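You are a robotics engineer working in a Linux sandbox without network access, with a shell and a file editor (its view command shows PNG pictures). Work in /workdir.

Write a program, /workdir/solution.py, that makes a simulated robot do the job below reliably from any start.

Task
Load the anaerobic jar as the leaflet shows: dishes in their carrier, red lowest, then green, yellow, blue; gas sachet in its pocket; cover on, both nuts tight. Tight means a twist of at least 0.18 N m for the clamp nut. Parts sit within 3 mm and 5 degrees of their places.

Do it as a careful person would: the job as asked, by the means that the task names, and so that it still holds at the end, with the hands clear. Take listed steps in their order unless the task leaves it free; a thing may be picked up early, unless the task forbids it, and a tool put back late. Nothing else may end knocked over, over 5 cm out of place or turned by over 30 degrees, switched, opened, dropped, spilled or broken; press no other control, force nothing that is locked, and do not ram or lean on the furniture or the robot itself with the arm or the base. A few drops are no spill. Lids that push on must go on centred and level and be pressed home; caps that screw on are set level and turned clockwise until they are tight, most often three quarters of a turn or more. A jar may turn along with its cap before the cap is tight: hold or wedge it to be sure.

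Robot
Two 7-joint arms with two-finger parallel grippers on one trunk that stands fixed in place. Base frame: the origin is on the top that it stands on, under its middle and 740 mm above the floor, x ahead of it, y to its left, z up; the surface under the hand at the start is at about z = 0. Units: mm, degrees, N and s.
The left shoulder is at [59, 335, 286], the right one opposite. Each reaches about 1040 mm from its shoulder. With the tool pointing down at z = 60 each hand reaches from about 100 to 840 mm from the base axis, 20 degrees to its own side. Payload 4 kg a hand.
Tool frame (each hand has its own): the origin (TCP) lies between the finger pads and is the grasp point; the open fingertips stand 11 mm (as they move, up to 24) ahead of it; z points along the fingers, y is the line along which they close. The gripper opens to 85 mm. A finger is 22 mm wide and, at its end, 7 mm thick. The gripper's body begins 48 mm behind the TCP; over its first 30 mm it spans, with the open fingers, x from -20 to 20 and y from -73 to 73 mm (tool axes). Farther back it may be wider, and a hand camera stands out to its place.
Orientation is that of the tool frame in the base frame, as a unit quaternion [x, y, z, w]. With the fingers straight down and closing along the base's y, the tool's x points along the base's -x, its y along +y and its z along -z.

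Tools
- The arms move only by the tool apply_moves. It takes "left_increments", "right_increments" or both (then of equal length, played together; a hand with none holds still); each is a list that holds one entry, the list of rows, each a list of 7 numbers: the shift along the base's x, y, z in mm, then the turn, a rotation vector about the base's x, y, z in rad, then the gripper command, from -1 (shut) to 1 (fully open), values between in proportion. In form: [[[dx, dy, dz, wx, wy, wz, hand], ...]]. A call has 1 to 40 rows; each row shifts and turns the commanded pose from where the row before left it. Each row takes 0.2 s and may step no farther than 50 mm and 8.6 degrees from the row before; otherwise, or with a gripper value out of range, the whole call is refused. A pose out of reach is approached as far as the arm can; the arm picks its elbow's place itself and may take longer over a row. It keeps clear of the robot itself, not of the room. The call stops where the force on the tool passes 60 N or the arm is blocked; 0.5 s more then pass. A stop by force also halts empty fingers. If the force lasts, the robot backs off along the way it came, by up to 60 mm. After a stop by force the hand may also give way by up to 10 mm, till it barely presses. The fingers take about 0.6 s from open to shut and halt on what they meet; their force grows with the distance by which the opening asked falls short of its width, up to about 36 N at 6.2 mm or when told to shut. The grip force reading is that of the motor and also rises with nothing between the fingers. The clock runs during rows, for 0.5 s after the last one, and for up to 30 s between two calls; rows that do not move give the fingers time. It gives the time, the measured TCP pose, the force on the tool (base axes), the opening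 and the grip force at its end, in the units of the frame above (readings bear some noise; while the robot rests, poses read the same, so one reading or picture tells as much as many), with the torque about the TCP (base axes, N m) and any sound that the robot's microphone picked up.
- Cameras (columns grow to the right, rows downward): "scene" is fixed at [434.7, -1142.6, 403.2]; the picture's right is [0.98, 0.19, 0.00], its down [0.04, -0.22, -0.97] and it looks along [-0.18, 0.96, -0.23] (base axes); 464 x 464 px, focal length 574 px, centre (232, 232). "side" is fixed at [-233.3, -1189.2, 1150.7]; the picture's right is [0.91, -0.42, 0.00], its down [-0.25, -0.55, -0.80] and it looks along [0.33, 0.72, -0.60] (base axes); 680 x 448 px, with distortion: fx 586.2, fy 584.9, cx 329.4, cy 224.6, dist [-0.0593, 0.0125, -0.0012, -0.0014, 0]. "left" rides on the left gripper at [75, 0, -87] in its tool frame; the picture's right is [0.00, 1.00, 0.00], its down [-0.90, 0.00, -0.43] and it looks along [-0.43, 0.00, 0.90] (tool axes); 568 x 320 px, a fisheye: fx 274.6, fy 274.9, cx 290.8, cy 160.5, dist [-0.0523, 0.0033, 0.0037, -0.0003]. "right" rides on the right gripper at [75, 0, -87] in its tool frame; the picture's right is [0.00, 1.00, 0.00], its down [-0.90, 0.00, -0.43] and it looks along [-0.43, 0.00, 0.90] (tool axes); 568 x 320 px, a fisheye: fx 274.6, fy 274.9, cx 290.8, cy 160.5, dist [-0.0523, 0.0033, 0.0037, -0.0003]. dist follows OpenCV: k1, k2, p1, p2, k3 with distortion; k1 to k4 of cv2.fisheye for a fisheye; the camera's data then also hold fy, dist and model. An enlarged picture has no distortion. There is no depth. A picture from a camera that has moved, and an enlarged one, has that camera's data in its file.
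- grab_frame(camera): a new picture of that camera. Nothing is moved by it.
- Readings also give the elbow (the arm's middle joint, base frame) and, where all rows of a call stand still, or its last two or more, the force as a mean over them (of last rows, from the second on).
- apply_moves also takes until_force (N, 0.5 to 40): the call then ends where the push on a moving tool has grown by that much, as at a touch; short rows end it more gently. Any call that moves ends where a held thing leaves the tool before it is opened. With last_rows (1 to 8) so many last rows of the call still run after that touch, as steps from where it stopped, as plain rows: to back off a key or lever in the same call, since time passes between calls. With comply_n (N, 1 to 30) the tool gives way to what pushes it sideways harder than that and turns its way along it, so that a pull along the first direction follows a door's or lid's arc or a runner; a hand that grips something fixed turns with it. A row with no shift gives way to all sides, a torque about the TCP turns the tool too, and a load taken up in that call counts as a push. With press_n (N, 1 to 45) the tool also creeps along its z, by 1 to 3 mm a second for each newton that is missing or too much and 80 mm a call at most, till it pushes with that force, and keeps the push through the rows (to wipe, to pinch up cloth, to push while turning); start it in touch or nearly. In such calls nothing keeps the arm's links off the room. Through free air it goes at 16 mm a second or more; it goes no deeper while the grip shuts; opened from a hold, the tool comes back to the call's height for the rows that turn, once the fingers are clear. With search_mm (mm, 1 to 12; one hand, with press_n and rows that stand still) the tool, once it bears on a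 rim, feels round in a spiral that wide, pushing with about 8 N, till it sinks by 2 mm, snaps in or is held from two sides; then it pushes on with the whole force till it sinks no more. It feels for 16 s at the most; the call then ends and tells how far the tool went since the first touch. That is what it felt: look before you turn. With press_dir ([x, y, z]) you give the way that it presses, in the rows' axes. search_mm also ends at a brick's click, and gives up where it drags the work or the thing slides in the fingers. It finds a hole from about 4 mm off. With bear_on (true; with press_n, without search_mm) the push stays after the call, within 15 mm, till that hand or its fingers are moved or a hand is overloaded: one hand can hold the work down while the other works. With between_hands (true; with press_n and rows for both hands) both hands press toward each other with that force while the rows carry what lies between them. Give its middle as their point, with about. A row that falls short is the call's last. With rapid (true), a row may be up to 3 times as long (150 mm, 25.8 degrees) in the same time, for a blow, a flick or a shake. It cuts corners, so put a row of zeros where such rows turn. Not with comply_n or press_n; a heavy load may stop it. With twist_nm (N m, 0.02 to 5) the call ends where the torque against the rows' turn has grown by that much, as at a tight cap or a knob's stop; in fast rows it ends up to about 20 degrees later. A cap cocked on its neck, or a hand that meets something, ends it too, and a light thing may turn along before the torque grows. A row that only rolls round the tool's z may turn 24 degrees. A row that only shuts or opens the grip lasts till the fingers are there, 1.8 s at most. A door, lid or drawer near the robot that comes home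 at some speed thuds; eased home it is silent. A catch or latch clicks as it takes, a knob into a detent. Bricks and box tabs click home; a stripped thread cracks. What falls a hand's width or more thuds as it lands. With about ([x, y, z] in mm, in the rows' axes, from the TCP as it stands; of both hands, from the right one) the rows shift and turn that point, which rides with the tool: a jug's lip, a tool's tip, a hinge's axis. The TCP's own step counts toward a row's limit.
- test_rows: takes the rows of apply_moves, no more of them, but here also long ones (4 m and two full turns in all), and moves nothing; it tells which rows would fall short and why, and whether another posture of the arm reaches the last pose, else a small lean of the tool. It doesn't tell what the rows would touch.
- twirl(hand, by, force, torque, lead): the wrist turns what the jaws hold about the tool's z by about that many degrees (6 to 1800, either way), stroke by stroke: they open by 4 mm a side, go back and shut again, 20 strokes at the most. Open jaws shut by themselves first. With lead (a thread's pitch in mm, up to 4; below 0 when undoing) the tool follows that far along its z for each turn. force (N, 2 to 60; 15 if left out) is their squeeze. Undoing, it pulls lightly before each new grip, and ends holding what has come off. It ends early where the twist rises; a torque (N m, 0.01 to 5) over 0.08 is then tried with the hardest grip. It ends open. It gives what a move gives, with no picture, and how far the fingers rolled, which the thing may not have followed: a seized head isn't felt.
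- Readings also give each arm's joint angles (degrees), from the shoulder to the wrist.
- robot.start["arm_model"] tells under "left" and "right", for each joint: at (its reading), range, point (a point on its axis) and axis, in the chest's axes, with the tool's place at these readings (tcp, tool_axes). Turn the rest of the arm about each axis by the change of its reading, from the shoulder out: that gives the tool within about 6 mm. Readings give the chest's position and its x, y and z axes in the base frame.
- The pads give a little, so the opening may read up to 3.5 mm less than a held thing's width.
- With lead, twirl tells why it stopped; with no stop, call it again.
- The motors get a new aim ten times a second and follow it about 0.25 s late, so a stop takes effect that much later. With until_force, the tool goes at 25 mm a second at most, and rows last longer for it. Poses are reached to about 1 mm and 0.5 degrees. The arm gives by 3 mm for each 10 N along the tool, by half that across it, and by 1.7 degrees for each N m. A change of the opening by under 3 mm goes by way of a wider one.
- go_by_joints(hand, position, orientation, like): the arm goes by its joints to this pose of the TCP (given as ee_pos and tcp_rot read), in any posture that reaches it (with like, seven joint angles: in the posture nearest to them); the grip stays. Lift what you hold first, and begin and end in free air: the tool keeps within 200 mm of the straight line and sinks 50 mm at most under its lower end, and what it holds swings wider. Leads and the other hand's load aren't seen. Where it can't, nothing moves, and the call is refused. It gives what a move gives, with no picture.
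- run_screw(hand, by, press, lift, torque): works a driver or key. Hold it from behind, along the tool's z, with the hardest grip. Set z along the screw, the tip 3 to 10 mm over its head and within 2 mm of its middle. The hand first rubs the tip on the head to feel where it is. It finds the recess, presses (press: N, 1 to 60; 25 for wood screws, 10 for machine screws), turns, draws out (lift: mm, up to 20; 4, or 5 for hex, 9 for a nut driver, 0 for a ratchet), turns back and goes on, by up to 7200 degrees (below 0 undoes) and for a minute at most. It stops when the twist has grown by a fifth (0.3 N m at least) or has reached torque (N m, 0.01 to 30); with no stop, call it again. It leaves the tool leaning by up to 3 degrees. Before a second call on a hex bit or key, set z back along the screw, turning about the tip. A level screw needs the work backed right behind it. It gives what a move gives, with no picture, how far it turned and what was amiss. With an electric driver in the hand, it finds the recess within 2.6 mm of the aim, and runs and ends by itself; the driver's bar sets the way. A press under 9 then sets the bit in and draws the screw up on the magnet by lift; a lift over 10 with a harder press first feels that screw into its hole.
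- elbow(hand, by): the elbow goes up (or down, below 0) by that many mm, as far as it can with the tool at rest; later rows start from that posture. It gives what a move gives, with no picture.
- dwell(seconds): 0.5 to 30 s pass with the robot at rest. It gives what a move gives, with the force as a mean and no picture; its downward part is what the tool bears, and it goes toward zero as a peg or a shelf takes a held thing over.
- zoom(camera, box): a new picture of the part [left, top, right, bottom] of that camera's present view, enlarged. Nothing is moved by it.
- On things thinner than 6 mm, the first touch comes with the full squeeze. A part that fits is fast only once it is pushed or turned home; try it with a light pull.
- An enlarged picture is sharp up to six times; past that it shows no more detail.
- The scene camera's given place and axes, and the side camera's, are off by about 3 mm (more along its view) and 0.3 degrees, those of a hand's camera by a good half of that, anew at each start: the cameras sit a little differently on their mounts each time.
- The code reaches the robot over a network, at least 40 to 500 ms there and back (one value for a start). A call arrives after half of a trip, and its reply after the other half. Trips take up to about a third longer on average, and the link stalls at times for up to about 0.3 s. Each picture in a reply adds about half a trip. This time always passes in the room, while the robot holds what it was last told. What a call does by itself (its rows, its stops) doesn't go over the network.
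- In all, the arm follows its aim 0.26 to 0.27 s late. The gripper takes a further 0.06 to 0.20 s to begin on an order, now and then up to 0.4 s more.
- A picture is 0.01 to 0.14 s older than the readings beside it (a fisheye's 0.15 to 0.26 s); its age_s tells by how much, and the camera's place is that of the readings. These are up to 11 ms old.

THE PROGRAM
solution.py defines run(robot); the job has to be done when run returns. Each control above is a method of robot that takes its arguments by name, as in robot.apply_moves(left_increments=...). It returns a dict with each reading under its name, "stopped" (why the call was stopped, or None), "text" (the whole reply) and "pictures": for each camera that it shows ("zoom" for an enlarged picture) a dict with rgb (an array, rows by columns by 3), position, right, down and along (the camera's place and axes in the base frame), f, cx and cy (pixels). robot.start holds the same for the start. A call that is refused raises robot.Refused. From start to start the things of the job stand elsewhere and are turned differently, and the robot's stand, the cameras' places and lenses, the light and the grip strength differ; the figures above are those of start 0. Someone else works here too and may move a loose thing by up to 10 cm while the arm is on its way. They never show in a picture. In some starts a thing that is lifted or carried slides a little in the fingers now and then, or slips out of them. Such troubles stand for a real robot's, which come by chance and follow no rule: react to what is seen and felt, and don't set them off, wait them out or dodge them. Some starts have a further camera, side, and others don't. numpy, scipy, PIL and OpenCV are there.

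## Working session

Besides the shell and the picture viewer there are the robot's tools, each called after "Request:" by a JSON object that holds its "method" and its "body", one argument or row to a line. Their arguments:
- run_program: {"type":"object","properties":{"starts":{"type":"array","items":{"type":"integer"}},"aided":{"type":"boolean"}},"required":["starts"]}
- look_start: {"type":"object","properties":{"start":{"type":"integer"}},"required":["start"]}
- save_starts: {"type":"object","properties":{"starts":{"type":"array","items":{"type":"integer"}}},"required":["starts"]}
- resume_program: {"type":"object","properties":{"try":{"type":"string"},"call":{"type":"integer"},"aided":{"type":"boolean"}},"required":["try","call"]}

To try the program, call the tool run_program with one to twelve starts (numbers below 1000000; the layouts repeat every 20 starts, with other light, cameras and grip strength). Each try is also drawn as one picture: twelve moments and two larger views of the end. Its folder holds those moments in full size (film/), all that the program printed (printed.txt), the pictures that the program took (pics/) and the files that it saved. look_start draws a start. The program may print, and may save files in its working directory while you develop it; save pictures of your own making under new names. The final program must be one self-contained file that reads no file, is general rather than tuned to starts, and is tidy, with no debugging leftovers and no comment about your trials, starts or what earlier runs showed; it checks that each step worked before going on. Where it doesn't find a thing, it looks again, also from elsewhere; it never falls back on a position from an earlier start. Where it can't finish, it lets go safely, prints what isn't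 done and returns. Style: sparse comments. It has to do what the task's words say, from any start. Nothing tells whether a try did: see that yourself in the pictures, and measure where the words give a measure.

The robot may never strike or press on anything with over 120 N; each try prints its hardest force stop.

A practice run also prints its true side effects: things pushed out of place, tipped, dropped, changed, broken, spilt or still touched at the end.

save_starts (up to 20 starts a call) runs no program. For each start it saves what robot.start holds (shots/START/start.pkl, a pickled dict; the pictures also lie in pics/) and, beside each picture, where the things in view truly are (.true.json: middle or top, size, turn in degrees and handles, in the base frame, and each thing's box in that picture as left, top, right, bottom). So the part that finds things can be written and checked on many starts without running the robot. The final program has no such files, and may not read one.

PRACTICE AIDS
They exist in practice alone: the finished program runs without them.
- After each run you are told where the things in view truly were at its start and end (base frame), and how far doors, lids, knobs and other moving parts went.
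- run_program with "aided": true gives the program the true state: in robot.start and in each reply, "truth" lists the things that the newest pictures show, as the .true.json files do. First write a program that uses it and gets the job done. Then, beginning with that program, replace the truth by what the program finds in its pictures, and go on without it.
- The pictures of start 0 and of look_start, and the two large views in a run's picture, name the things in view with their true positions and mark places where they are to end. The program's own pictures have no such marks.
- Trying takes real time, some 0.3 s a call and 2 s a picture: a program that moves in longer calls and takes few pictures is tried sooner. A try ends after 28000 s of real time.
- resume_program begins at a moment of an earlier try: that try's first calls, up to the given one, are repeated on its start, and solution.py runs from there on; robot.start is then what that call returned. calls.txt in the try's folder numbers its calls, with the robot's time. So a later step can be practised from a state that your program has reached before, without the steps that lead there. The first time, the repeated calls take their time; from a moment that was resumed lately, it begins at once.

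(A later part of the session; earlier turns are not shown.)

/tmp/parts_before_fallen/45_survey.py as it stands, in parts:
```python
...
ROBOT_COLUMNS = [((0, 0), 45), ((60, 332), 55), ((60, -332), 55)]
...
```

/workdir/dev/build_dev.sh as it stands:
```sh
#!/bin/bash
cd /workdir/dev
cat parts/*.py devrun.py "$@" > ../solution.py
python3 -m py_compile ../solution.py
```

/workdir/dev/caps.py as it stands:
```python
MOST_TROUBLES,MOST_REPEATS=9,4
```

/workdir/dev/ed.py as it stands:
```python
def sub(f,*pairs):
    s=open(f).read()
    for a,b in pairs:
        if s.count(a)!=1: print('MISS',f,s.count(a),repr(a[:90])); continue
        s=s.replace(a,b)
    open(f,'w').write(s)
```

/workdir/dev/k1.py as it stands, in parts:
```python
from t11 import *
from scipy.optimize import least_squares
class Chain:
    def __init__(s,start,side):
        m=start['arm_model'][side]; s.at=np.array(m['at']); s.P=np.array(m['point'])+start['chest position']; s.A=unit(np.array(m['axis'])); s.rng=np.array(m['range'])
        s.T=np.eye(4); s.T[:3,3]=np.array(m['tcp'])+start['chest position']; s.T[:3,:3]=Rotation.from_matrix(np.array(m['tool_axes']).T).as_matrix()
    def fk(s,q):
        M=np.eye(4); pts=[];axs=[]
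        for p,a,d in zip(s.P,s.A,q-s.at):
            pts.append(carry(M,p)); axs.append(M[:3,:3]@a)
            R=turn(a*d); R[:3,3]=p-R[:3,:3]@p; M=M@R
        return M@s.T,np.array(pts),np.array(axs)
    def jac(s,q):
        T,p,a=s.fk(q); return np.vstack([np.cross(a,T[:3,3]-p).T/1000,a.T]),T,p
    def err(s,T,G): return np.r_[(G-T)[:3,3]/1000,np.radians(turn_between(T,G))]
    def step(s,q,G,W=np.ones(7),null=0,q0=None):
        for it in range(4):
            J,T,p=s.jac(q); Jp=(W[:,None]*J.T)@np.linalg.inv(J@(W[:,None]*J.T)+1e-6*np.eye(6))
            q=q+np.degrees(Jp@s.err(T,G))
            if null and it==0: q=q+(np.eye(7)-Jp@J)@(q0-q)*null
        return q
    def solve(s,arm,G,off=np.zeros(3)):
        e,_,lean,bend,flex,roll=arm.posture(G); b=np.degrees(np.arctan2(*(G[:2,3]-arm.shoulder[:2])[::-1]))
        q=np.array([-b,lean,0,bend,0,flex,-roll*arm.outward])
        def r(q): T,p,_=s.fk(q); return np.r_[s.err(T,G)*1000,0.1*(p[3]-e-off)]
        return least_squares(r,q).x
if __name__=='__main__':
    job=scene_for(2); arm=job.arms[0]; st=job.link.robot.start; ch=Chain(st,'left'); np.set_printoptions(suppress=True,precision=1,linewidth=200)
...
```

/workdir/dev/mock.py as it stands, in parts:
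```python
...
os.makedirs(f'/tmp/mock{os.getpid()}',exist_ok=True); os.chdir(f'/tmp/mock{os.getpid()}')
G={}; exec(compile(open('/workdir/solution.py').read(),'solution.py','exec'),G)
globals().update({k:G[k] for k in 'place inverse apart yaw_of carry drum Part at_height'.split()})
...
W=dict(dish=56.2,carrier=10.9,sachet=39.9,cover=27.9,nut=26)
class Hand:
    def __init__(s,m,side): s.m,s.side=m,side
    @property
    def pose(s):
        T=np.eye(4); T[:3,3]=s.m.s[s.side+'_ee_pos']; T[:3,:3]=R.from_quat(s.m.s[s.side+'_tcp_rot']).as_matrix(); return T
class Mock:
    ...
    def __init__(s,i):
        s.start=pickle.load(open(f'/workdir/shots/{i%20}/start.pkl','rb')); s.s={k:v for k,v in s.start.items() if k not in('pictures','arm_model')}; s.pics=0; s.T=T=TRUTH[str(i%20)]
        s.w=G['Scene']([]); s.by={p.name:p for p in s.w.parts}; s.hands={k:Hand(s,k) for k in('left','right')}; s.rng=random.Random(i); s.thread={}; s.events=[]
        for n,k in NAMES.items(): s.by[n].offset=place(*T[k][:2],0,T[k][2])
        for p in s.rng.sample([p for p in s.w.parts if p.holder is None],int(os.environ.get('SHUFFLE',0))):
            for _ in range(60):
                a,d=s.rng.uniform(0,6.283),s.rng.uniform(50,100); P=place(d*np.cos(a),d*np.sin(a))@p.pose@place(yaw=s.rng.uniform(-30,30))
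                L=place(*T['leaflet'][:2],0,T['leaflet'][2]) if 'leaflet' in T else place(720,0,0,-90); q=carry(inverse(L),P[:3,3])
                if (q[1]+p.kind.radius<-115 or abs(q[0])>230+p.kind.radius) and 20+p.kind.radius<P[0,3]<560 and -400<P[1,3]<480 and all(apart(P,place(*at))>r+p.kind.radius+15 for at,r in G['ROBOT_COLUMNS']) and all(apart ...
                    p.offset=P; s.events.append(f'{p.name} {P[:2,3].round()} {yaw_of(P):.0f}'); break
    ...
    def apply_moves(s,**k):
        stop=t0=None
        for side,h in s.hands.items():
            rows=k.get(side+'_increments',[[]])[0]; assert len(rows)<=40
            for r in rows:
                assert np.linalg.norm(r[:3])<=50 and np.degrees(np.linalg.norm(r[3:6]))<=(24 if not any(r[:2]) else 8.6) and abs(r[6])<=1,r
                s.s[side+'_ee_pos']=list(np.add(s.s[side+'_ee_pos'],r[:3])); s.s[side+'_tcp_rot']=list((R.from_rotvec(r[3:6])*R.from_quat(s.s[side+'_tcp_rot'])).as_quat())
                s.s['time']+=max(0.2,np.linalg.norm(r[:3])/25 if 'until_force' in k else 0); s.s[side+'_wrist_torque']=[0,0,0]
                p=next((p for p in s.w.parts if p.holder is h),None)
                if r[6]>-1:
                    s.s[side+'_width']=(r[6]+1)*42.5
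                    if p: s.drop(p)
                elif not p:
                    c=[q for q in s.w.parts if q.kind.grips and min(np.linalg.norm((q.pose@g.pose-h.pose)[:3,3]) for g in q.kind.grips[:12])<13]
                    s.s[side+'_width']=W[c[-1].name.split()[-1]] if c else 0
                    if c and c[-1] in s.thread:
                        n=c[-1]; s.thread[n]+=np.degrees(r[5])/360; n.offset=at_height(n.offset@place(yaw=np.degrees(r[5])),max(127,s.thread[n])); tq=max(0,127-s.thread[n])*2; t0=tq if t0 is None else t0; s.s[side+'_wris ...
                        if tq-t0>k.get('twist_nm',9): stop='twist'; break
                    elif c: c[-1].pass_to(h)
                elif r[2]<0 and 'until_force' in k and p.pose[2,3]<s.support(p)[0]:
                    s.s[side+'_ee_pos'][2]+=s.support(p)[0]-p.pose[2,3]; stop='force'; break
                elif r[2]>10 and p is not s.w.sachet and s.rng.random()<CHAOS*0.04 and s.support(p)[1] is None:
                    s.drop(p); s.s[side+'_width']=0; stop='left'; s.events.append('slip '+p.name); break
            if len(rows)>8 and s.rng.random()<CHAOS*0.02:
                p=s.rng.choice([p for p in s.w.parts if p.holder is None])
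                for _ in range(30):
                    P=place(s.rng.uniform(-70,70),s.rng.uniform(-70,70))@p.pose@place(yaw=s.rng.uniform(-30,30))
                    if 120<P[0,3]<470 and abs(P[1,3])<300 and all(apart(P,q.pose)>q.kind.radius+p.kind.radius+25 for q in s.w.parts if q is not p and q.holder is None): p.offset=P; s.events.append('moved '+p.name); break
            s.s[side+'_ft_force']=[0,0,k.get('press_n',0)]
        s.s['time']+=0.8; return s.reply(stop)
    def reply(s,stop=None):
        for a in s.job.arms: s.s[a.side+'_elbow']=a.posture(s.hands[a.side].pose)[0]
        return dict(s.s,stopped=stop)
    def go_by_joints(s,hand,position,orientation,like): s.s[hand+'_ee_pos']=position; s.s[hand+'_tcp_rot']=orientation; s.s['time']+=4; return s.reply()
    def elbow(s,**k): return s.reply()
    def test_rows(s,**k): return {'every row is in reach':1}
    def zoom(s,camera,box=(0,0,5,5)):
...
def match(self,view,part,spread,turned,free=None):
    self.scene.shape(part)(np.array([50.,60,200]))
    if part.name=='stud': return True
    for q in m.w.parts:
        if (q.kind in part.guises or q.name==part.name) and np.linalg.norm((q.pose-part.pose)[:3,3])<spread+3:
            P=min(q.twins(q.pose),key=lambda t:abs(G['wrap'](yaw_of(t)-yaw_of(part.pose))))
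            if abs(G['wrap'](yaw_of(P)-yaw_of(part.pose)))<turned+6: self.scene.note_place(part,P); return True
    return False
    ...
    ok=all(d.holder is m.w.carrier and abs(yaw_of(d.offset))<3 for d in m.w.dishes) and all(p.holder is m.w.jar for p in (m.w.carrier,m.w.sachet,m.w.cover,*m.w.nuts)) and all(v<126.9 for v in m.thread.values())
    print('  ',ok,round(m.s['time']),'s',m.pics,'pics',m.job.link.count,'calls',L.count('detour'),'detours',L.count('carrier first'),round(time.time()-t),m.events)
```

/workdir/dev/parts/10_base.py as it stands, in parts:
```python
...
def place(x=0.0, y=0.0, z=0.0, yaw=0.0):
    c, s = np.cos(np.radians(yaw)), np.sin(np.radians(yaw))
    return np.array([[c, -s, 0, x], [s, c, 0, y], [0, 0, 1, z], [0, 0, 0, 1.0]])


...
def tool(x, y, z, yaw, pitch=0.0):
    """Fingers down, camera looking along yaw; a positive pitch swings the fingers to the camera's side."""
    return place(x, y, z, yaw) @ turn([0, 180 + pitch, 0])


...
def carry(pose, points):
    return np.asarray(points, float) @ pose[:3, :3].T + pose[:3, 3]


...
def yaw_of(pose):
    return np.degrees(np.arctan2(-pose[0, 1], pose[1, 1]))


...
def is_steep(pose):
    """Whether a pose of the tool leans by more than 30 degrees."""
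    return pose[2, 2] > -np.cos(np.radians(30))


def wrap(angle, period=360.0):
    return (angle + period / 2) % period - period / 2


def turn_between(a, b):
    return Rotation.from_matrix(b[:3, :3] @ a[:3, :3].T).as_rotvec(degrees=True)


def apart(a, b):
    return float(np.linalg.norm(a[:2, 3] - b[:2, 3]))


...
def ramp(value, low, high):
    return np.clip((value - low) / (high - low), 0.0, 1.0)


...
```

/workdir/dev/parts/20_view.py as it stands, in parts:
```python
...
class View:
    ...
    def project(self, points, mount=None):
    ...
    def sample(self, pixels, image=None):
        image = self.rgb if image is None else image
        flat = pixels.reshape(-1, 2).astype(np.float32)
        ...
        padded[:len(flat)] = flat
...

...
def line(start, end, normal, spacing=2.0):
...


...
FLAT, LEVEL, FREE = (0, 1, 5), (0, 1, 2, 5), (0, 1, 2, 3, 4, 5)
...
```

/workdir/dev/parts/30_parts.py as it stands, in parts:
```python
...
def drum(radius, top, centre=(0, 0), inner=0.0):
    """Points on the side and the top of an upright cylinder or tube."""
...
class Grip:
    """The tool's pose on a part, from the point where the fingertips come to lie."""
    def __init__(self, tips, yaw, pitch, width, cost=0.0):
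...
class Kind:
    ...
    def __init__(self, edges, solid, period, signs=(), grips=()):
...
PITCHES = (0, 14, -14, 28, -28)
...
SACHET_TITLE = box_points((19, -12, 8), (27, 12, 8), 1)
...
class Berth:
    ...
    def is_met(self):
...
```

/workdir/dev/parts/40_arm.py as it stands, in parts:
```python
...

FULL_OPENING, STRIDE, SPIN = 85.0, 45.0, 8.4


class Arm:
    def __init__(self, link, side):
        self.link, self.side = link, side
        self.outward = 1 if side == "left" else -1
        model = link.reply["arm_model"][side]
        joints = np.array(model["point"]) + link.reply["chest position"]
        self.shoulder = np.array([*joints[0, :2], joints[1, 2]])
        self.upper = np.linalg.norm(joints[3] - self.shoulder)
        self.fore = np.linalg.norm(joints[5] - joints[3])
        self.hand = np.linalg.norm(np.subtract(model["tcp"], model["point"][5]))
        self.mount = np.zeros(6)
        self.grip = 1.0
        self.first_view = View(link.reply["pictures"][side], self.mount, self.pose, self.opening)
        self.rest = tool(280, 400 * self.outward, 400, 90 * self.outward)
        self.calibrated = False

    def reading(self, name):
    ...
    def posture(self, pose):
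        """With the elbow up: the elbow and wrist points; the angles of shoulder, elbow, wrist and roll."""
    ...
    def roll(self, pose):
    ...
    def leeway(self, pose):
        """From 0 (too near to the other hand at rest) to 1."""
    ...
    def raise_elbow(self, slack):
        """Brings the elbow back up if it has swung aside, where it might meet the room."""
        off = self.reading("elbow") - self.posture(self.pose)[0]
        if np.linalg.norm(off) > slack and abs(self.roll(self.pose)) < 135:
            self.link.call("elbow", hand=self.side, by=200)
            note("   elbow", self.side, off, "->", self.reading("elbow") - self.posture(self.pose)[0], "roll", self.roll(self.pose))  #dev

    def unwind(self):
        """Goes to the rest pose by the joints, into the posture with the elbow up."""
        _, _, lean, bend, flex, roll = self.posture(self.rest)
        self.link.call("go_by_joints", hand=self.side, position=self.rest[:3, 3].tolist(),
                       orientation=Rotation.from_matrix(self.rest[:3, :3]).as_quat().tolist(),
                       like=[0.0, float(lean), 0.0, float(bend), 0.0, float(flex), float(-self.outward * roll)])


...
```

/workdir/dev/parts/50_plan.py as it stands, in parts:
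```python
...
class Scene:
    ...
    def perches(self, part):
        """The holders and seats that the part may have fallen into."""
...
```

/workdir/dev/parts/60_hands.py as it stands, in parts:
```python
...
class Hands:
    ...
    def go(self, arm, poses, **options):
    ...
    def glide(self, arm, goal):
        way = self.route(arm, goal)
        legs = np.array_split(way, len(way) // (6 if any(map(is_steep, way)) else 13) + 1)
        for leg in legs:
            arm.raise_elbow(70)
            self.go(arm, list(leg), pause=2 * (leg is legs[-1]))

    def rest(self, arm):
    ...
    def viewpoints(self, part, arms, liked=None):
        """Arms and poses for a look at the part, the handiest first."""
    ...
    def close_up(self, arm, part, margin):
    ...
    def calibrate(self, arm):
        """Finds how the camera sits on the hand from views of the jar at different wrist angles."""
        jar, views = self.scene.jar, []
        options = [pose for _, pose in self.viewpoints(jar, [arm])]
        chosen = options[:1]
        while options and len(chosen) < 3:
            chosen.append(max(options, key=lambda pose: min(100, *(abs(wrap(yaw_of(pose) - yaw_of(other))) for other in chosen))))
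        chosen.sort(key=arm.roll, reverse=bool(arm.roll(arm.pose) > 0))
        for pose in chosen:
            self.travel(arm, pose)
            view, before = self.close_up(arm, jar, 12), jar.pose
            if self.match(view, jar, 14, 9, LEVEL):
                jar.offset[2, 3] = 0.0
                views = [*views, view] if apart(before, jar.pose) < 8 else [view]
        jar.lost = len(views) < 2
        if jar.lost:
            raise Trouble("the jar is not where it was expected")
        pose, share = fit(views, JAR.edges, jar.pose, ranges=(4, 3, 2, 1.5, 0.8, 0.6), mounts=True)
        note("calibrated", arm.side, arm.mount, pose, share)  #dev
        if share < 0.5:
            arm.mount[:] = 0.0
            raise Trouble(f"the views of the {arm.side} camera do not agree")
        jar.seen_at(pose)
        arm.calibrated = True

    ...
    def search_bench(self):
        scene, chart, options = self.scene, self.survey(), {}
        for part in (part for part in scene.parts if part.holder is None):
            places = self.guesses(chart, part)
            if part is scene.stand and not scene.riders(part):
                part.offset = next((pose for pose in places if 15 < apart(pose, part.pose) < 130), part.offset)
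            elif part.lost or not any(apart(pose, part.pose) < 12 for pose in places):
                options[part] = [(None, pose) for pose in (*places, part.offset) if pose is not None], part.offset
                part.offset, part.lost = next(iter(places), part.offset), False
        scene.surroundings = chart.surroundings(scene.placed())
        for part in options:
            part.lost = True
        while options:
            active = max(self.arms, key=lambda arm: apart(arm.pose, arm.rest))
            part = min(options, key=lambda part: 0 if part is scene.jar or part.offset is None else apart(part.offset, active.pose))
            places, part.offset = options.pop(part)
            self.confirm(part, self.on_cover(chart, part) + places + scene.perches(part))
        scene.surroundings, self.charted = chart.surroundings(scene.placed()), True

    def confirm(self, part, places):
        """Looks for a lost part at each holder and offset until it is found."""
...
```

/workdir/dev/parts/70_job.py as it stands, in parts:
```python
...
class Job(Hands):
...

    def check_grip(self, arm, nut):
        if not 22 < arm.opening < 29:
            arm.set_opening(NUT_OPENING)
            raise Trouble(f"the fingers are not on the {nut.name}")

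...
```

```bash
cd /workdir/dev; python3 - <<'E'
from ed import sub
s=open('k1.py').read(); cls=s[s.index('class Chain'):s.index("if __name__")]
open('chain.py','w').write('from scipy.optimize import least_squares\n'+cls)
sub('mock.py',
("class Hand:\n","JOINTS=int(os.environ.get('JOINTS',0)); exec(open('/workdir/dev/chain.py').read(),G); Chain=G['Chain']\nclass Hand:\n"),
("s.thread={}; s.events=[]\n","s.thread={}; s.events=[]\n        s.ch={k:Chain(s.start,k) for k in s.hands}; s.q={}; s.far={k:[] for k in s.hands}; s.elbows=0\n"),
("                p=next((p for p in s.w.parts if p.holder is h),None)\n","""                if side in s.q and (any(r[:5]) or abs(r[5])>0):
                    s.q[side]=s.ch[side].step(s.q[side],h.pose); s.far[side].append((abs(s.ch[side].fk(s.q[side])[1][3][1]),round(s.s['time']),*h.pose[:3,3].round().tolist()))
                p=next((p for p in s.w.parts if p.holder is h),None)
"""),
("s.s[a.side+'_elbow']=a.posture(s.hands[a.side].pose)[0]\n","s.s[a.side+'_elbow']=s.ch[a.side].fk(s.q[a.side])[1][3] if a.side in s.q else a.posture(s.hands[a.side].pose)[0]\n"),
("s.s['time']+=4; return s.reply()\n    def elbow(s,**k): return s.reply()\n","""s.s['time']+=4; JOINTS and s.q.update({hand:s.ch[hand].solve(s.job.arms[hand=='right'],s.hands[hand].pose)}); return s.reply()
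    def elbow(s,hand,by):
        s.elbows+=1; s.s['time']+=2
        if hand in s.q:
            a,ch=s.job.arms[hand=='right'],s.ch[hand]; P=s.hands[hand].pose; e=a.posture(P)[0]; d0=np.linalg.norm(ch.fk(s.q[hand])[1][3]-e)
            for _ in range(400):
                J,T,p=ch.jac(s.q[hand])
                if np.linalg.norm(p[3]-e)<min(80,max(0.5*d0,20)): break
                n=np.linalg.svd(J)[2][-1]; s.q[hand]=ch.step(min((s.q[hand]+k*n for k in (2,-2)),key=lambda q:np.linalg.norm(ch.fk(q)[1][3]-e)),P)
        return s.reply()
"""),
("round(time.time()-t),m.events)","round(time.time()-t),m.events)\n    if JOINTS: print('     elbows',m.elbows,*[(k,round(max(v)[0]),*max(v)[1:]) for k,v in m.far.items()])"))
E
./build_dev.sh caps.py; (JOINTS=1 timeout 550 python3 mock.py 0 1 2 3 4 > /tmp/a.txt 2>&1 &  JOINTS=1 timeout 550 python3 mock.py 5 6 7 8 9 > /tmp/b.txt 2>&1; wait); cat /tmp/a.txt /tmp/b.txt | grep -v "^\["
```

```text
== 0
The jar is loaded and closed.
   True 914 s 74 pics 584 calls 3 detours 0 15 []
     elbows 10 ('left', 478, 262, 218.0, 451.0, 52.0) ('right', 372, 133, 280.0, -400.0, 400.0)
== 1
The jar is loaded and closed.
   True 915 s 72 pics 577 calls 2 detours 0 17 []
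     elbows 9 ('left', 481, 251, 280.0, 400.0, 400.0) ('right', 413, 292, 280.0, -400.0, 400.0)
== 2
The jar is loaded and closed.
   True 943 s 74 pics 595 calls 3 detours 0 20 []
     elbows 11 ('left', 383, 110, 280.0, 400.0, 400.0) ('right', 374, 340, 280.0, -400.0, 400.0)
== 3
The jar is loaded and closed.
   True 877 s 70 pics 555 calls 1 detours 0 14 []
     elbows 10 ('left', 389, 409, 280.0, 400.0, 400.0) ('right', 382, 138, 280.0, -400.0, 400.0)
== 4
The jar is loaded and closed.
   True 946 s 74 pics 595 calls 3 detours 0 17 []
     elbows 6 ('left', 359, 243, 280.0, 400.0, 400.0) ('right', 393, 211, 280.0, -400.0, 400.0)
== 5
The jar is loaded and closed.
   True 906 s 72 pics 571 calls 2 detours 0 15 []
     elbows 10 ('left', 435, 113, 280.0, 400.0, 400.0) ('right', 392, 595, 280.0, -400.0, 400.0)
== 6
The jar is loaded and closed.
   True 971 s 74 pics 605 calls 2 detours 1 19 []
     elbows 13 ('left', 537, 177, 154.0, 441.0, 27.0) ('right', 426, 509, 280.0, -400.0, 400.0)
== 7
The jar is loaded and closed.
   True 932 s 74 pics 587 calls 3 detours 0 20 []
     elbows 6 ('left', 383, 176, 340.0, 314.0, 101.0) ('right', 396, 136, 280.0, -400.0, 400.0)
== 8
The jar is loaded and closed.
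   True 992 s 76 pics 622 calls 4 detours 0 19 []
     elbows 12 ('left', 474, 112, 280.0, 400.0, 400.0) ('right', 407, 707, 280.0, -400.0, 400.0)
== 9
The jar is loaded and closed.
   True 890 s 70 pics 561 calls 1 detours 0 15 []
     elbows 8 ('left', 460, 330, 280.0, 400.0, 400.0) ('right', 371, 606, 280.0, -400.0, 400.0)
```

```bash
cd /workdir/dev; python3 - <<'E'
from ed import sub
sub('parts/40_arm.py',
("FULL_OPENING, STRIDE, SPIN = 85.0, 45.0, 8.4\n","FULL_OPENING, STRIDE, SPIN = 85.0, 45.0, 8.4\nELBOW_OUT = 440.0\n"),
("tool(280, 400 * self.outward, 400, 90 * self.outward)","tool(440, 410 * self.outward, 370, 180)"),
('''        off = self.reading("elbow") - self.posture(self.pose)[0]
        if np.linalg.norm(off) > slack and abs(self.roll(self.pose)) < 135:
''','''        off = self.reading("elbow") - self.posture(self.pose)[0]
        too_far_out = self.outward * self.reading("elbow")[1] > ELBOW_OUT - 55 and self.outward * off[1] > 40
        if (np.linalg.norm(off) > slack or too_far_out) and abs(self.roll(self.pose)) < 135:
'''),
('''    def unwind(self):''','''    def safe_count(self, way):
        """How many poses may pass before the elbow is checked; an upright upper arm swings aside fast."""
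        out = self.outward * (self.reading("elbow") - self.posture(self.pose)[0])[1]
        for count, pose in enumerate(way[:14]):
            elbow, _, lean = self.posture(pose)[:3]
            out += 24 if lean < 12 or is_steep(pose) else 8
            if count >= 3 and (out + self.outward * elbow[1] > ELBOW_OUT or (count >= 6 and is_steep(pose))):
                return count
        return 14

    def unwind(self):'''))
sub('parts/60_hands.py',
('''        legs = np.array_split(way, len(way) // (6 if any(map(is_steep, way)) else 13) + 1)
        for leg in legs:
            arm.raise_elbow(70)
            self.go(arm, list(leg), pause=2 * (leg is legs[-1]))
''','''        while way:
            arm.raise_elbow(70)
            count = arm.safe_count(way)
            leg, way = way[:count], way[count:]
            self.go(arm, leg, pause=0 if way else 2)
'''))
E
./build_dev.sh caps.py; (JOINTS=1 timeout 550 python3 mock.py 0 1 2 3 4 10 11 12 13 14 > /tmp/a.txt 2>&1 &  JOINTS=1 timeout 550 python3 mock.py 5 6 7 8 9 15 16 17 18 19 > /tmp/b.txt 2>&1; wait); cat /tmp/a.txt /tmp/b.txt | grep -v "^\[\|is loaded"
```

```text
== 0
   True 951 s 72 pics 614 calls 2 detours 0 13 []
     elbows 10 ('left', 493, 342, 218.0, 451.0, 49.0) ('right', 373, 80, 440.0, -410.0, 370.0)
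== 1
   True 926 s 72 pics 603 calls 2 detours 0 14 []
     elbows 6 ('left', 367, 411, 328.0, 391.0, 72.0) ('right', 365, 141, 454.0, -383.0, 361.0)
== 2
   True 963 s 72 pics 607 calls 2 detours 0 16 []
     elbows 6 ('left', 353, 44, 440.0, 410.0, 370.0) ('right', 359, 96, 440.0, -410.0, 370.0)
== 3
   True 891 s 68 pics 566 calls 0 detours 0 12 []
     elbows 4 ('left', 355, 114, 440.0, 410.0, 370.0) ('right', 356, 131, 440.0, -410.0, 370.0)
== 4
   True 924 s 72 pics 592 calls 2 detours 0 13 []
     elbows 5 ('left', 353, 44, 440.0, 410.0, 370.0) ('right', 359, 130, 455.0, -387.0, 361.0)
== 10
   True 913 s 72 pics 590 calls 2 detours 0 14 []
     elbows 4 ('left', 355, 102, 440.0, 410.0, 370.0) ('right', 354, 86, 440.0, -410.0, 370.0)
== 11
   True 980 s 76 pics 631 calls 4 detours 0 25 []
     elbows 5 ('left', 359, 110, 458.0, 390.0, 357.0) ('right', 385, 91, 454.0, -386.0, 361.0)
== 12
   True 880 s 70 pics 573 calls 1 detours 0 14 []
     elbows 5 ('left', 353, 43, 440.0, 410.0, 370.0) ('right', 356, 101, 440.0, -410.0, 370.0)
== 13
   True 942 s 76 pics 621 calls 4 detours 0 17 []
     elbows 3 ('left', 392, 244, 262.0, 459.0, 26.0) ('right', 357, 92, 440.0, -410.0, 370.0)
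== 14
   True 1052 s 76 pics 662 calls 3 detours 1 19 []
     elbows 6 ('left', 437, 109, 613.0, 511.0, 174.0) ('right', 347, 93, 440.0, -410.0, 370.0)
== 5
   True 853 s 70 pics 556 calls 1 detours 0 13 []
     elbows 4 ('left', 353, 44, 440.0, 410.0, 370.0) ('right', 352, 130, 440.0, -410.0, 370.0)
== 6
   True 967 s 74 pics 627 calls 2 detours 1 20 []
     elbows 7 ('left', 483, 208, 154.0, 441.0, 49.0) ('right', 354, 140, 464.0, -379.0, 359.0)
== 7
   True 959 s 74 pics 615 calls 3 detours 0 21 []
     elbows 6 ('left', 353, 43, 440.0, 410.0, 370.0) ('right', 370, 94, 465.0, -380.0, 354.0)
== 8
   True 951 s 74 pics 620 calls 3 detours 0 21 []
     elbows 9 ('left', 353, 121, 440.0, 410.0, 370.0) ('right', 387, 81, 472.0, -363.0, 346.0)
== 9
   True 849 s 68 pics 552 calls 0 detours 0 16 []
     elbows 3 ('left', 370, 101, 449.0, 394.0, 174.0) ('right', 367, 128, 471.0, -362.0, 352.0)
== 15
   True 952 s 72 pics 620 calls 2 detours 0 16 []
     elbows 9 ('left', 424, 325, 331.0, 420.0, 56.0) ('right', 356, 91, 440.0, -410.0, 370.0)
== 16
   True 890 s 68 pics 568 calls 0 detours 0 14 []
     elbows 9 ('left', 363, 370, 440.0, 410.0, 370.0) ('right', 349, 117, 440.0, -410.0, 370.0)
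== 17
   True 956 s 74 pics 613 calls 3 detours 0 17 []
     elbows 9 ('left', 408, 192, 518.0, 404.0, 26.0) ('right', 345, 44, 437.0, -407.0, 371.0)
== 18
   True 856 s 70 pics 562 calls 1 detours 0 14 []
     elbows 6 ('left', 353, 96, 445.0, 404.0, 364.0) ('right', 346, 94, 440.0, -410.0, 370.0)
== 19
   True 855 s 68 pics 554 calls 0 detours 0 14 []
     elbows 6 ('left', 353, 44, 440.0, 410.0, 370.0) ('right', 351, 109, 440.0, -410.0, 370.0)
```

```bash
cd /workdir; python3 - <<'E'
from PIL import Image, ImageDraw
L=[0,2,3,6,13,14,15,17]
W=Image.new('RGB',(4*400,2*400))
for k,i in enumerate(L):
    im=Image.open(f'shots/{i}/pics/000_scene.png').convert('RGB'); im.thumbnail((400,400)); ImageDraw.Draw(im).text((5,5),str(i),fill=(255,255,0)); W.paste(im,(k%4*400,k//4*400))
W.save('pics/m.png')
E
```

```text
(no output)
```

View /workdir/pics/m.png

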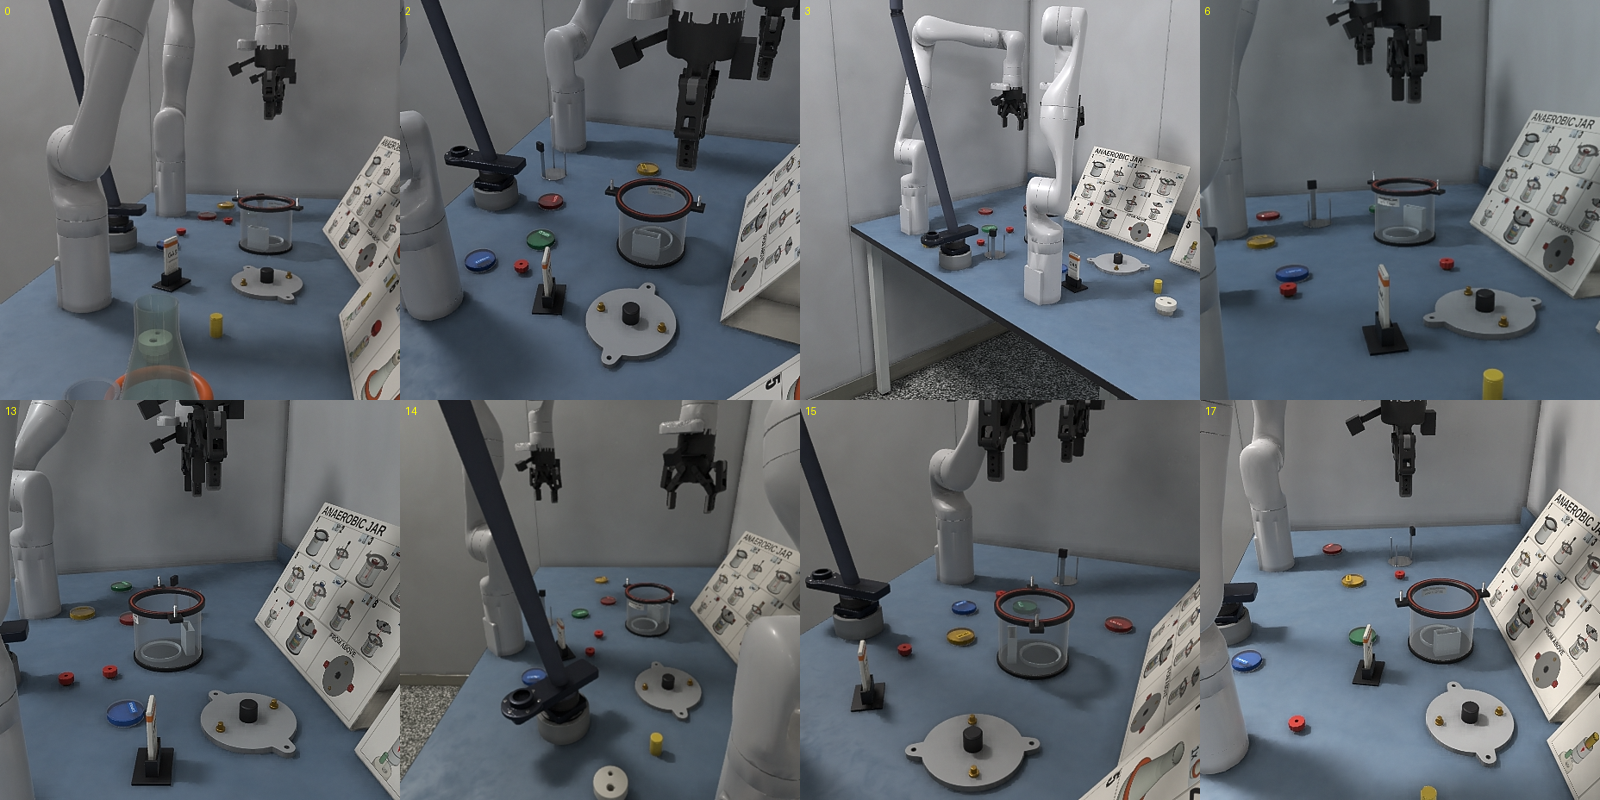

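```bash
cd /workdir/dev; cat > build_final.py <<'E'
import glob,re,ast,sys,collections
text='\n\n'.join(''.join(l for l in open(f) if not l.rstrip().endswith('#dev')).strip('\n')+'\n' for f in sorted(glob.glob('/workdir/dev/parts/*.py')))
text=re.sub(r'\n{4,}','\n\n\n',text)
out=sys.argv[1] if len(sys.argv)>1 else '/workdir/solution.py'
open(out,'w').write(text); tree=ast.parse(text)
used=collections.Counter(n.id for n in ast.walk(tree) if isinstance(n,ast.Name) and isinstance(n.ctx,ast.Load))+collections.Counter(n.attr for n in ast.walk(tree) if isinstance(n,ast.Attribute) and isinstance(n.ctx,ast.Load))
defs={n.name for n in ast.walk(tree) if isinstance(n,(ast.FunctionDef,ast.ClassDef))}|{n.id for n in ast.walk(tree) if isinstance(n,ast.Name) and isinstance(n.ctx,ast.Store)}|{n.attr for n in ast.walk(tree) if isinstance(n,ast.Attribute) and isinstance(n.ctx,ast.Store)}
print('unused',sorted(d for d in defs if not used[d]))
import builtins
args={n.arg for n in ast.walk(tree) if isinstance(n,ast.arg)}|{a.asname or a.name for n in ast.walk(tree) if isinstance(n,(ast.Import,ast.ImportFrom)) for a in n.names}|{n.name for n in ast.walk(tree) if isinstance(n,ast.ExceptHandler)}
print('undefined',{n.id for n in ast.walk(tree) if isinstance(n,ast.Name) and isinstance(n.ctx,ast.Load)}-defs-args-set(dir(builtins)))
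for f in ast.walk(tree):
    if isinstance(f,ast.FunctionDef):
        L={n.id for n in ast.walk(f) if isinstance(n,ast.Name) and isinstance(n.ctx,ast.Load)}
        u=[a.arg for a in f.args.args if a.arg not in L]+[n.id for n in ast.walk(f) if isinstance(n,ast.Name) and isinstance(n.ctx,ast.Store) and n.id not in L and n.id!='_']
        if u: print('unused in',f.name,u)
L=text.split('\n'); print(len(L),'lines; longest',max(map(len,L)),'over 120:',sum(len(l)>120 for l in L),'over 130:',sum(len(l)>130 for l in L))
E
python3 build_final.py /tmp/final.py; grep -n "#" /tmp/final.py; awk 'length>125{print FNR": "length": "$0}' /tmp/final.py
```

```text
unused ['_']
undefined set()
unused in check_grip ['self']
1848 lines; longest 134 over 120: 32 over 130: 5
86:# ---------------------------------------------------------------- pictures and edge fitting
337:# ---------------------------------------------------------------- the parts
578:# ---------------------------------------------------------------- arms
783:# ---------------------------------------------------------------- the bench from above
855:        # A leaflet leans back from its lower edge.
869:# ---------------------------------------------------------------- planning
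1103:# ---------------------------------------------------------------- moving and looking
1392:# ---------------------------------------------------------------- the job
1404:    # Taking up and setting down
1501:    # Placing
1614:    # Nuts
1741:    # The whole
398: 126:     star = np.vstack([line((*a, 16.3), (*b, 16.3), (b[1] - a[1], a[0] - b[0], 0), 1.2) for a, b in zip(corners, corners[1:])])
477: 127:         super().__init__(functools.partial(moved_edges, upright.edges, lie), [carry(lie, upright.solid)], period, signs, grips)
485: 134:     return [Grip(carry(place(yaw=yaw), (-pitch / 6, 0, z)), yaw, pitch, width, cost) for yaw in yaws for pitch in (*PITCHES, 42, -42)]
504: 129:                      [("bench", 8, 0, 18, 0.5, 0.05), ("bench", 8, 28, 44, 0.95, 0.65), ("bench", 8, 53, 62, 0.6, 0.95)], 40, 12)
656: 131:                          ramp(np.linalg.norm(out), 150, 220), ramp(bearing, -125, -105), ramp(bearing, 75, 50), self.leeway(pose)))
866: 128:         return np.vstack([cells[i, j] + heights[k, None] * [0, 0, 1], *[drum(radius, 330, at) for at, radius in ROBOT_COLUMNS]])
994: 128:     return any(arm is other and apart(pose, bad) < 15 and np.linalg.norm(turn_between(pose, bad)) < 10 for other, bad in barred)
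1249: 127:             pose = min(pose, pose @ place(yaw=180), key=lambda way: view.sample(view.project(carry(way, SACHET_TITLE))).mean())
1284: 130:             chosen.append(max(options, key=lambda pose: min(100, *(abs(wrap(yaw_of(pose) - yaw_of(other))) for other in chosen))))
1340: 133:             self.confirm(part, [(holder, seat) for holder, seat in scene.perches(part) if apart(holder.pose @ seat, part.pose) < 25])
1364: 132:             part = min(options, key=lambda part: 0 if part is scene.jar or part.offset is None else apart(part.offset, active.pose))
1412: 129:         if not self.match(self.close_up(arm, part, 12), part, 13, 5, FLAT if part.holder in (None, self.scene.stand) else LEVEL):
1608: 134:         part.seated = berth.is_met() and all(self.scene.berths[dish].is_met() for dish in stack[-1:] if self.match(view, dish, 4, 30))
1841: 127:         return ([f"the {berth.part.name} is not in its place" for berth in self.scene.berths.values() if not berth.part.seated]
```

```bash
cd /workdir/dev; python3 - <<'E'
from ed import sub
sub('parts/30_parts.py',
("""    star = np.vstack([line((*a, 16.3), (*b, 16.3), (b[1] - a[1], a[0] - b[0], 0), 1.2) for a, b in zip(corners, corners[1:])])
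""","""    star = np.vstack([line((*a, 16.3), (*b, 16.3), (b[1] - a[1], a[0] - b[0], 0), 1.2)
                      for a, b in zip(corners, corners[1:])])
"""),
("""        super().__init__(functools.partial(moved_edges, upright.edges, lie), [carry(lie, upright.solid)], period, signs, grips)
""","""        edges = functools.partial(moved_edges, upright.edges, lie)
        super().__init__(edges, [carry(lie, upright.solid)], period, signs, grips)
"""),
("""    return [Grip(carry(place(yaw=yaw), (-pitch / 6, 0, z)), yaw, pitch, width, cost) for yaw in yaws for pitch in (*PITCHES, 42, -42)]
""","""    return [Grip(carry(place(yaw=yaw), (-pitch / 6, 0, z)), yaw, pitch, width, cost)
            for yaw in yaws for pitch in (*PITCHES, 42, -42)]
"""),
("""("bench", 8, 53, 62, 0.6, 0.95)], 40, 12)""","""("bench", 8, 53, 62, 0.6, 0.95)],
                     width=40, tips_x=12)"""))
sub('parts/40_arm.py',
("""ramp(bearing, -125, -105), ramp(bearing, 75, 50), self.leeway(pose)))""","""ramp(bearing, -125, -105), ramp(bearing, 75, 50),
                         self.leeway(pose)))"""))
sub('parts/45_survey.py',
("""        return np.vstack([cells[i, j] + heights[k, None] * [0, 0, 1], *[drum(radius, 330, at) for at, radius in ROBOT_COLUMNS]])""",
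"""        columns = [drum(radius, 330, at) for at, radius in ROBOT_COLUMNS]
        return np.vstack([cells[i, j] + heights[k, None] * [0, 0, 1], *columns])"""))
sub('parts/50_plan.py',
("""np.linalg.norm(turn_between(pose, bad)) < 10 for other, bad in barred)""","""np.linalg.norm(turn_between(pose, bad)) < 10
               for other, bad in barred)"""))
sub('parts/60_hands.py',
("""            pose = min(pose, pose @ place(yaw=180), key=lambda way: view.sample(view.project(carry(way, SACHET_TITLE))).mean())
""","""            pose = min(pose, pose @ place(yaw=180),
                       key=lambda way: view.sample(view.project(carry(way, SACHET_TITLE))).mean())
"""),
("""        options = [pose for _, pose in self.viewpoints(jar, [arm])]
        chosen = options[:1]
        while options and len(chosen) < 3:
            chosen.append(max(options, key=lambda pose: min(100, *(abs(wrap(yaw_of(pose) - yaw_of(other))) for other in chosen))))
""","""        options = [pose for _, pose in self.viewpoints(jar, [arm])]
        chosen = options[:1]

        def novelty(pose):
            return min(100, *(abs(wrap(yaw_of(pose) - yaw_of(other))) for other in chosen))

        while options and len(chosen) < 3:
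            chosen.append(max(options, key=novelty))
"""),
("""            self.confirm(part, [(holder, seat) for holder, seat in scene.perches(part) if apart(holder.pose @ seat, part.pose) < 25])
""","""            near = [(holder, seat) for holder, seat in scene.perches(part) if apart(holder.pose @ seat, part.pose) < 25]
            self.confirm(part, near)
"""),
("""            active = max(self.arms, key=lambda arm: apart(arm.pose, arm.rest))
            part = min(options, key=lambda part: 0 if part is scene.jar or part.offset is None else apart(part.offset, active.pose))
""","""            here = max(self.arms, key=lambda arm: apart(arm.pose, arm.rest)).pose
            part = min(options, key=lambda part: 0 if part is scene.jar or part.offset is None else apart(part.offset, here))
"""))
sub('parts/70_job.py',
("""        if not self.match(self.close_up(arm, part, 12), part, 13, 5, FLAT if part.holder in (None, self.scene.stand) else LEVEL):
""","""        free = FLAT if part.holder in (None, self.scene.stand) else LEVEL
        if not self.match(self.close_up(arm, part, 12), part, 13, 5, free):
"""),
("""        part.seated = berth.is_met() and all(self.scene.berths[dish].is_met() for dish in stack[-1:] if self.match(view, dish, 4, 30))
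""","""        part.seated = berth.is_met() and all(self.scene.berths[dish].is_met()
                                             for dish in stack[-1:] if self.match(view, dish, 4, 30))
"""),
("""        return ([f"the {berth.part.name} is not in its place" for berth in self.scene.berths.values() if not berth.part.seated]
""","""        return ([f"the {part.name} is not in its place" for part in self.scene.berths if not part.seated]
"""),
("""    def check_grip(self, arm, nut):
""","""    @staticmethod
    def check_grip(arm, nut):
"""))
E
python3 build_final.py /tmp/final.py; ./build_dev.sh caps.py; (SHUFFLE=3 timeout 550 python3 mock.py $(seq 20 34) > /tmp/a.txt 2>&1 &  SHUFFLE=3 timeout 550 python3 mock.py $(seq 35 49) > /tmp/b.txt 2>&1; wait); cat /tmp/a.txt /tmp/b.txt | grep -v "^\[\|is loaded" | cut -c1-170
```

```text
unused ['_']
undefined set()
1864 lines; longest 125 over 120: 20 over 130: 0
== 20
   True 872 s 70 pics 573 calls 1 detours 0 14 ['red dish [196. 362.] -108', 'yellow dish [300. 459.] 148', 'cover [ 349. -241.] -80']
== 21
   True 946 s 74 pics 612 calls 2 detours 1 20 ['red dish [138. 209.] -63', 'first nut [557. -36.] -124', 'carrier [264. 384.] -45']
== 22
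   True 924 s 72 pics 587 calls 2 detours 0 14 ['red dish [184.  48.] 71', 'green dish [ 223. -133.] 165', 'jar [351. -25.] 170']
== 23
   True 901 s 70 pics 572 calls 1 detours 0 12 ['yellow dish [ 66. 219.] 35', 'cover [ 391. -253.] -85', 'jar [421.  14.] -177']
== 24
   True 929 s 72 pics 587 calls 2 detours 0 11 ['first nut [241.   5.] 8', 'red dish [242. 251.] 32', 'green dish [505. 342.] 69']
== 25
   True 851 s 70 pics 551 calls 1 detours 0 11 ['first nut [330. 143.] -98', 'jar [404. -55.] -112', 'green dish [441. 122.] 94']
== 26
   True 1037 s 78 pics 662 calls 4 detours 1 14 ['green dish [390. 394.] -128', 'sachet stand [ 295. -256.] -82', 'first nut [ 94. -32.] 88']
== 27
   True 952 s 76 pics 611 calls 4 detours 0 11 ['second nut [233. 395.] 107', 'yellow dish [528.  50.] -154', 'carrier [530. 224.] 12']
== 28
   True 923 s 72 pics 596 calls 2 detours 0 10 ['cover [ 406. -110.] 75', 'red dish [319. 347.] -18', 'carrier [480. 149.] -52']
== 29
   True 865 s 70 pics 561 calls 1 detours 0 10 ['carrier [248. 102.] 161', 'cover [ 428. -254.] -94', 'blue dish [220.   8.] -3']
== 30
   True 926 s 74 pics 601 calls 3 detours 0 9 ['carrier [440. 234.] 82', 'yellow dish [197. 152.] -149', 'jar [406.  62.] -108']
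== 31
   True 917 s 72 pics 594 calls 2 detours 0 10 ['jar [353. -86.] -92', 'second nut [155. -86.] 129', 'cover [ 413. -310.] 94']
== 32
   True 863 s 70 pics 564 calls 1 detours 0 9 ['cover [ 440. -343.] 85', 'green dish [297. 262.] 13', 'red dish [378. 144.] 47']
== 33
   True 934 s 74 pics 610 calls 3 detours 0 13 ['sachet stand [ 276. -333.] -94', 'red dish [220. 160.] 38', 'green dish [335. 442.] 108']
== 34
Trying again: the fingers did not close on the carrier.
Trying again: the fingers did not close on the carrier.
Trying again: the fingers did not close on the carrier.
Trying again: no grip takes the red dish to its place.
Trying again: the fingers did not close on the carrier.
Trying again: the fingers did not close on the carrier.
Trying again: no grip takes the red dish to its place.
Trying again: the fingers did not close on the carrier.
Trying again: the fingers did not close on the carrier.
Not done: the red dish is not in its place; the green dish is not in its place; the yellow dish is not in its place; the blue dish is not in its place; the carr
   False 844 s 101 pics 650 calls 4 detours 9 38 ['carrier [144. 447.] -42', 'blue dish [82. 82.] -12', 'jar [356.  91.] -101']
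== 35
   True 889 s 70 pics 583 calls 1 detours 0 14 ['carrier [329. 333.] 167', 'blue dish [241. 149.] -99', 'red dish [510. 123.] -37']
== 36
   True 1029 s 76 pics 656 calls 4 detours 0 24 ['blue dish [ 459. -170.] 37', 'jar [361. -42.] 180', 'carrier [301. 272.] -76']
== 37
   True 942 s 74 pics 607 calls 3 detours 0 16 ['sachet stand [ 252. -214.] -101', 'cover [ 415. -329.] -81', 'jar [465. -14.] 158']
== 38
   True 837 s 70 pics 547 calls 1 detours 0 11 ['first nut [291.  96.] -63', 'sachet stand [ 216. -364.] -117', 'cover [ 326. -230.] -7']
== 39
   True 825 s 68 pics 537 calls 0 detours 0 9 ['green dish [200.  33.] -134', 'yellow dish [426. 276.] 45', 'first nut [ 235. -186.] 83']
== 40
   True 950 s 74 pics 618 calls 3 detours 0 14 ['second nut [142. 200.] 106', 'carrier [326. 206.] -174', 'jar [273.  45.] 149']
== 41
   True 927 s 72 pics 604 calls 2 detours 0 12 ['first nut [534. 151.] -154', 'blue dish [284. -92.] 3', 'green dish [448. 394.] -145']
== 42
   True 946 s 72 pics 606 calls 2 detours 0 11 ['cover [ 386. -360.] -93', 'jar [ 318. -123.] -171', 'yellow dish [286. 173.] -70']
== 43
   True 960 s 72 pics 608 calls 2 detours 0 10 ['jar [414. -47.] -160', 'yellow dish [ 91. 220.] 45', 'red dish [295. 319.] -102']
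== 44
   True 935 s 72 pics 590 calls 2 detours 0 10 ['first nut [165.  79.] 4', 'carrier [ 83. 192.] -48', 'cover [ 385. -200.] 83']
== 45
   True 849 s 70 pics 551 calls 1 detours 0 11 ['yellow dish [176.  83.] 176', 'first nut [360. 145.] -87', 'second nut [137. -23.] -98']
== 46
   True 993 s 78 pics 643 calls 4 detours 1 13 ['cover [ 459. -238.] 160', 'first nut [217. -74.] 49', 'jar [445. 144.] -74']
== 47
   True 922 s 74 pics 595 calls 3 detours 0 11 ['blue dish [127. -93.] 178', 'cover [ 376. -271.] -92', 'first nut [144. 101.] 86']
== 48
   True 903 s 72 pics 589 calls 2 detours 0 10 ['carrier [492. 183.] -27', 'blue dish [ 217. -120.] -49', 'red dish [344. 324.] -6']
== 49
   True 851 s 68 pics 552 calls 0 detours 0 8 ['cover [ 430. -225.] -90', 'blue dish [255.  28.] 10', 'first nut [104. 114.] 164']
```

Request:
{"method": "run_program", "body": {
  "starts": [62,74]
}}

```text
start 62: the program ran to its end; ended at 1184 s after 633 calls; force stops 0; side effects: none; picture: runs/031_start62/film.png
truly, at the start (base frame, mm): anaerobic jar middle [381.0, -76.0, 69.0], turned 176.0 degrees; dish carrier middle [79.0, 151.0, 50.0], turned 147.0 degrees; culture dish middle [128.0, 18.0, 8.0], turned 98.0 degrees; culture dish middle [165.0, -124.0, 8.0], turned 162.0 degrees; culture dish middle [307.0, 241.0, 8.0], turned -67.0 degrees; culture dish middle [82.0, -218.0, 8.0], turned 55.0 degrees; gas sachet middle [246.0, -272.0, 53.0], turned -75.0 degrees; jar cover middle [391.0, -283.0, 18.0], turned -98.0 degrees; clamp nut middle [167.0, -216.0, 9.0], turned 100.0 degrees; clamp nut middle [365.0, 140.0, 9.0], turned -137.0 degrees; jar leaflet middle [639.0, -40.0, 133.0], turned -94.0 degrees; sachet stand middle [246.0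, -272.0, 15.0], turned -75.0 degrees; float bell middle [320.0, -510.0, 18.0], turned -90.0 degrees; airlock leaflet middle [619.0, -620.0, 133.0], turned -90.0 degrees
truly, at the end (base frame, mm): anaerobic jar middle [384.0, -77.0, 69.0], turned 175.0 degrees; dish carrier middle [383.0, -66.0, 58.0], turned 176.0 degrees; culture dish middle [384.0, -62.0, 19.0], turned 176.0 degrees; culture dish middle [383.0, -62.0, 33.0], turned 176.0 degrees; culture dish middle [384.0, -61.0, 48.0], turned 175.0 degrees; culture dish middle [384.0, -62.0, 63.0], turned 176.0 degrees; gas sachet middle [380.0, -116.0, 56.0], turned 175.0 degrees; jar cover middle [384.0, -78.0, 136.0], turned -5.0 degrees; clamp nut middle [301.0, -70.0, 136.0], turned -167.0 degrees; clamp nut middle [466.0, -84.0, 136.0], turned -58.0 degrees; float bell middle [320.0, -510.0, 18.0], turned -90.0 degrees; airlock leaflet middle [619.0, -620.0, 133.0], turned -90.0 degrees; sachet stand middle [246.0, -272.0, 15.0], turned -75.0 degrees; silicone bung middle [240.0, -590.0, 16.0], turned -90.0 degrees
The jar is loaded and closed.

start 74: the program ran to its end; ended at 469 s after 308 calls; force stops 8, the hardest at 84 N; side effects: none; picture: runs/031_start74/film.png
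truly, at the start (base frame, mm): anaerobic jar middle [425.0, 134.0, 69.0], turned -89.0 degrees; dish carrier middle [210.0, 377.0, 50.0], turned -37.0 degrees; culture dish middle [463.0, 342.0, 8.0], turned 102.0 degrees; culture dish middle [326.0, 336.0, 8.0], turned -19.0 degrees; culture dish middle [594.0, 514.0, 8.0], turned 52.0 degrees; culture dish middle [34.0, 158.0, 8.0], turned -38.0 degrees; gas sachet middle [146.0, 198.0, 53.0], turned -107.0 degrees; jar cover middle [228.0, -81.0, 18.0], turned -126.0 degrees; clamp nut middle [195.0, 141.0, 9.0], turned -117.0 degrees; clamp nut middle [274.0, 191.0, 9.0], turned 128.0 degrees; jar leaflet middle [575.0, -116.0, 133.0], turned -128.0 degrees; sachet stand middle [146.0, 198.0, 15.0], turned -107.0 degrees
truly, at the end (base frame, mm): anaerobic jar middle [425.0, 134.0, 69.0], turned -89.0 degrees; dish carrier middle [240.0, 283.0, 50.0], turned 0.0 degrees; culture dish middle [475.0, 266.0, 8.0], turned 96.0 degrees; culture dish middle [326.0, 336.0, 8.0], turned -19.0 degrees; culture dish middle [594.0, 514.0, 8.0], turned 52.0 degrees; culture dish middle [34.0, 158.0, 8.0], turned -38.0 degrees; gas sachet middle [146.0, 198.0, 53.0], turned -107.0 degrees; jar cover middle [228.0, -81.0, 18.0], turned -126.0 degrees; clamp nut middle [195.0, 141.0, 9.0], turned -117.0 degrees; clamp nut middle [274.0, 191.0, 9.0], turned 128.0 degrees; airlock leaflet middle [211.0, -452.0, 133.0], turned -135.0 degrees; jar leaflet middle [575.0, -116.0, 133.0], turned -128.0 degrees
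Trying again: the right arm was stopped: stopped in row 5 (right hand): the force on the tool passed its limit at 60 N (the readings are from after the stop); t
Trying again: the right arm was stopped: stopped in row 4 (right hand): the force on the tool passed its limit at 67 N (the readings are from after the stop); t
Trying again: the right arm was stopped: stopped in row 4 (right hand): the force on the tool passed its limit at 71 N (the readings are from after the stop); t
Trying again: the right arm was stopped: stopped in row 4 (right hand): the force on the tool passed its limit at 70 N (the readings are from after the stop); t
Trying again: the right arm was stopped: stopped in row 4 (right hand): the force on the tool passed its limit at 70 N (the readings are from after the stop); t
Trying again: the right arm was stopped: stopped in row 4 (right hand): the force on the tool passed its limit at 72 N (the readings are from after the stop); t
Trying again: the fingers did not close on the carrier.
Trying again: the right arm was stopped: stopped in row 2 (right hand): the force on the tool passed its limit at 84 N (the readings are from after the stop); t
Trying again: the red dish is not where it was expected.
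Not done: the red dish is not in its place; the green dish is not in its place; the yellow dish is not in its place; the blue dish is not in its place; the carr
```

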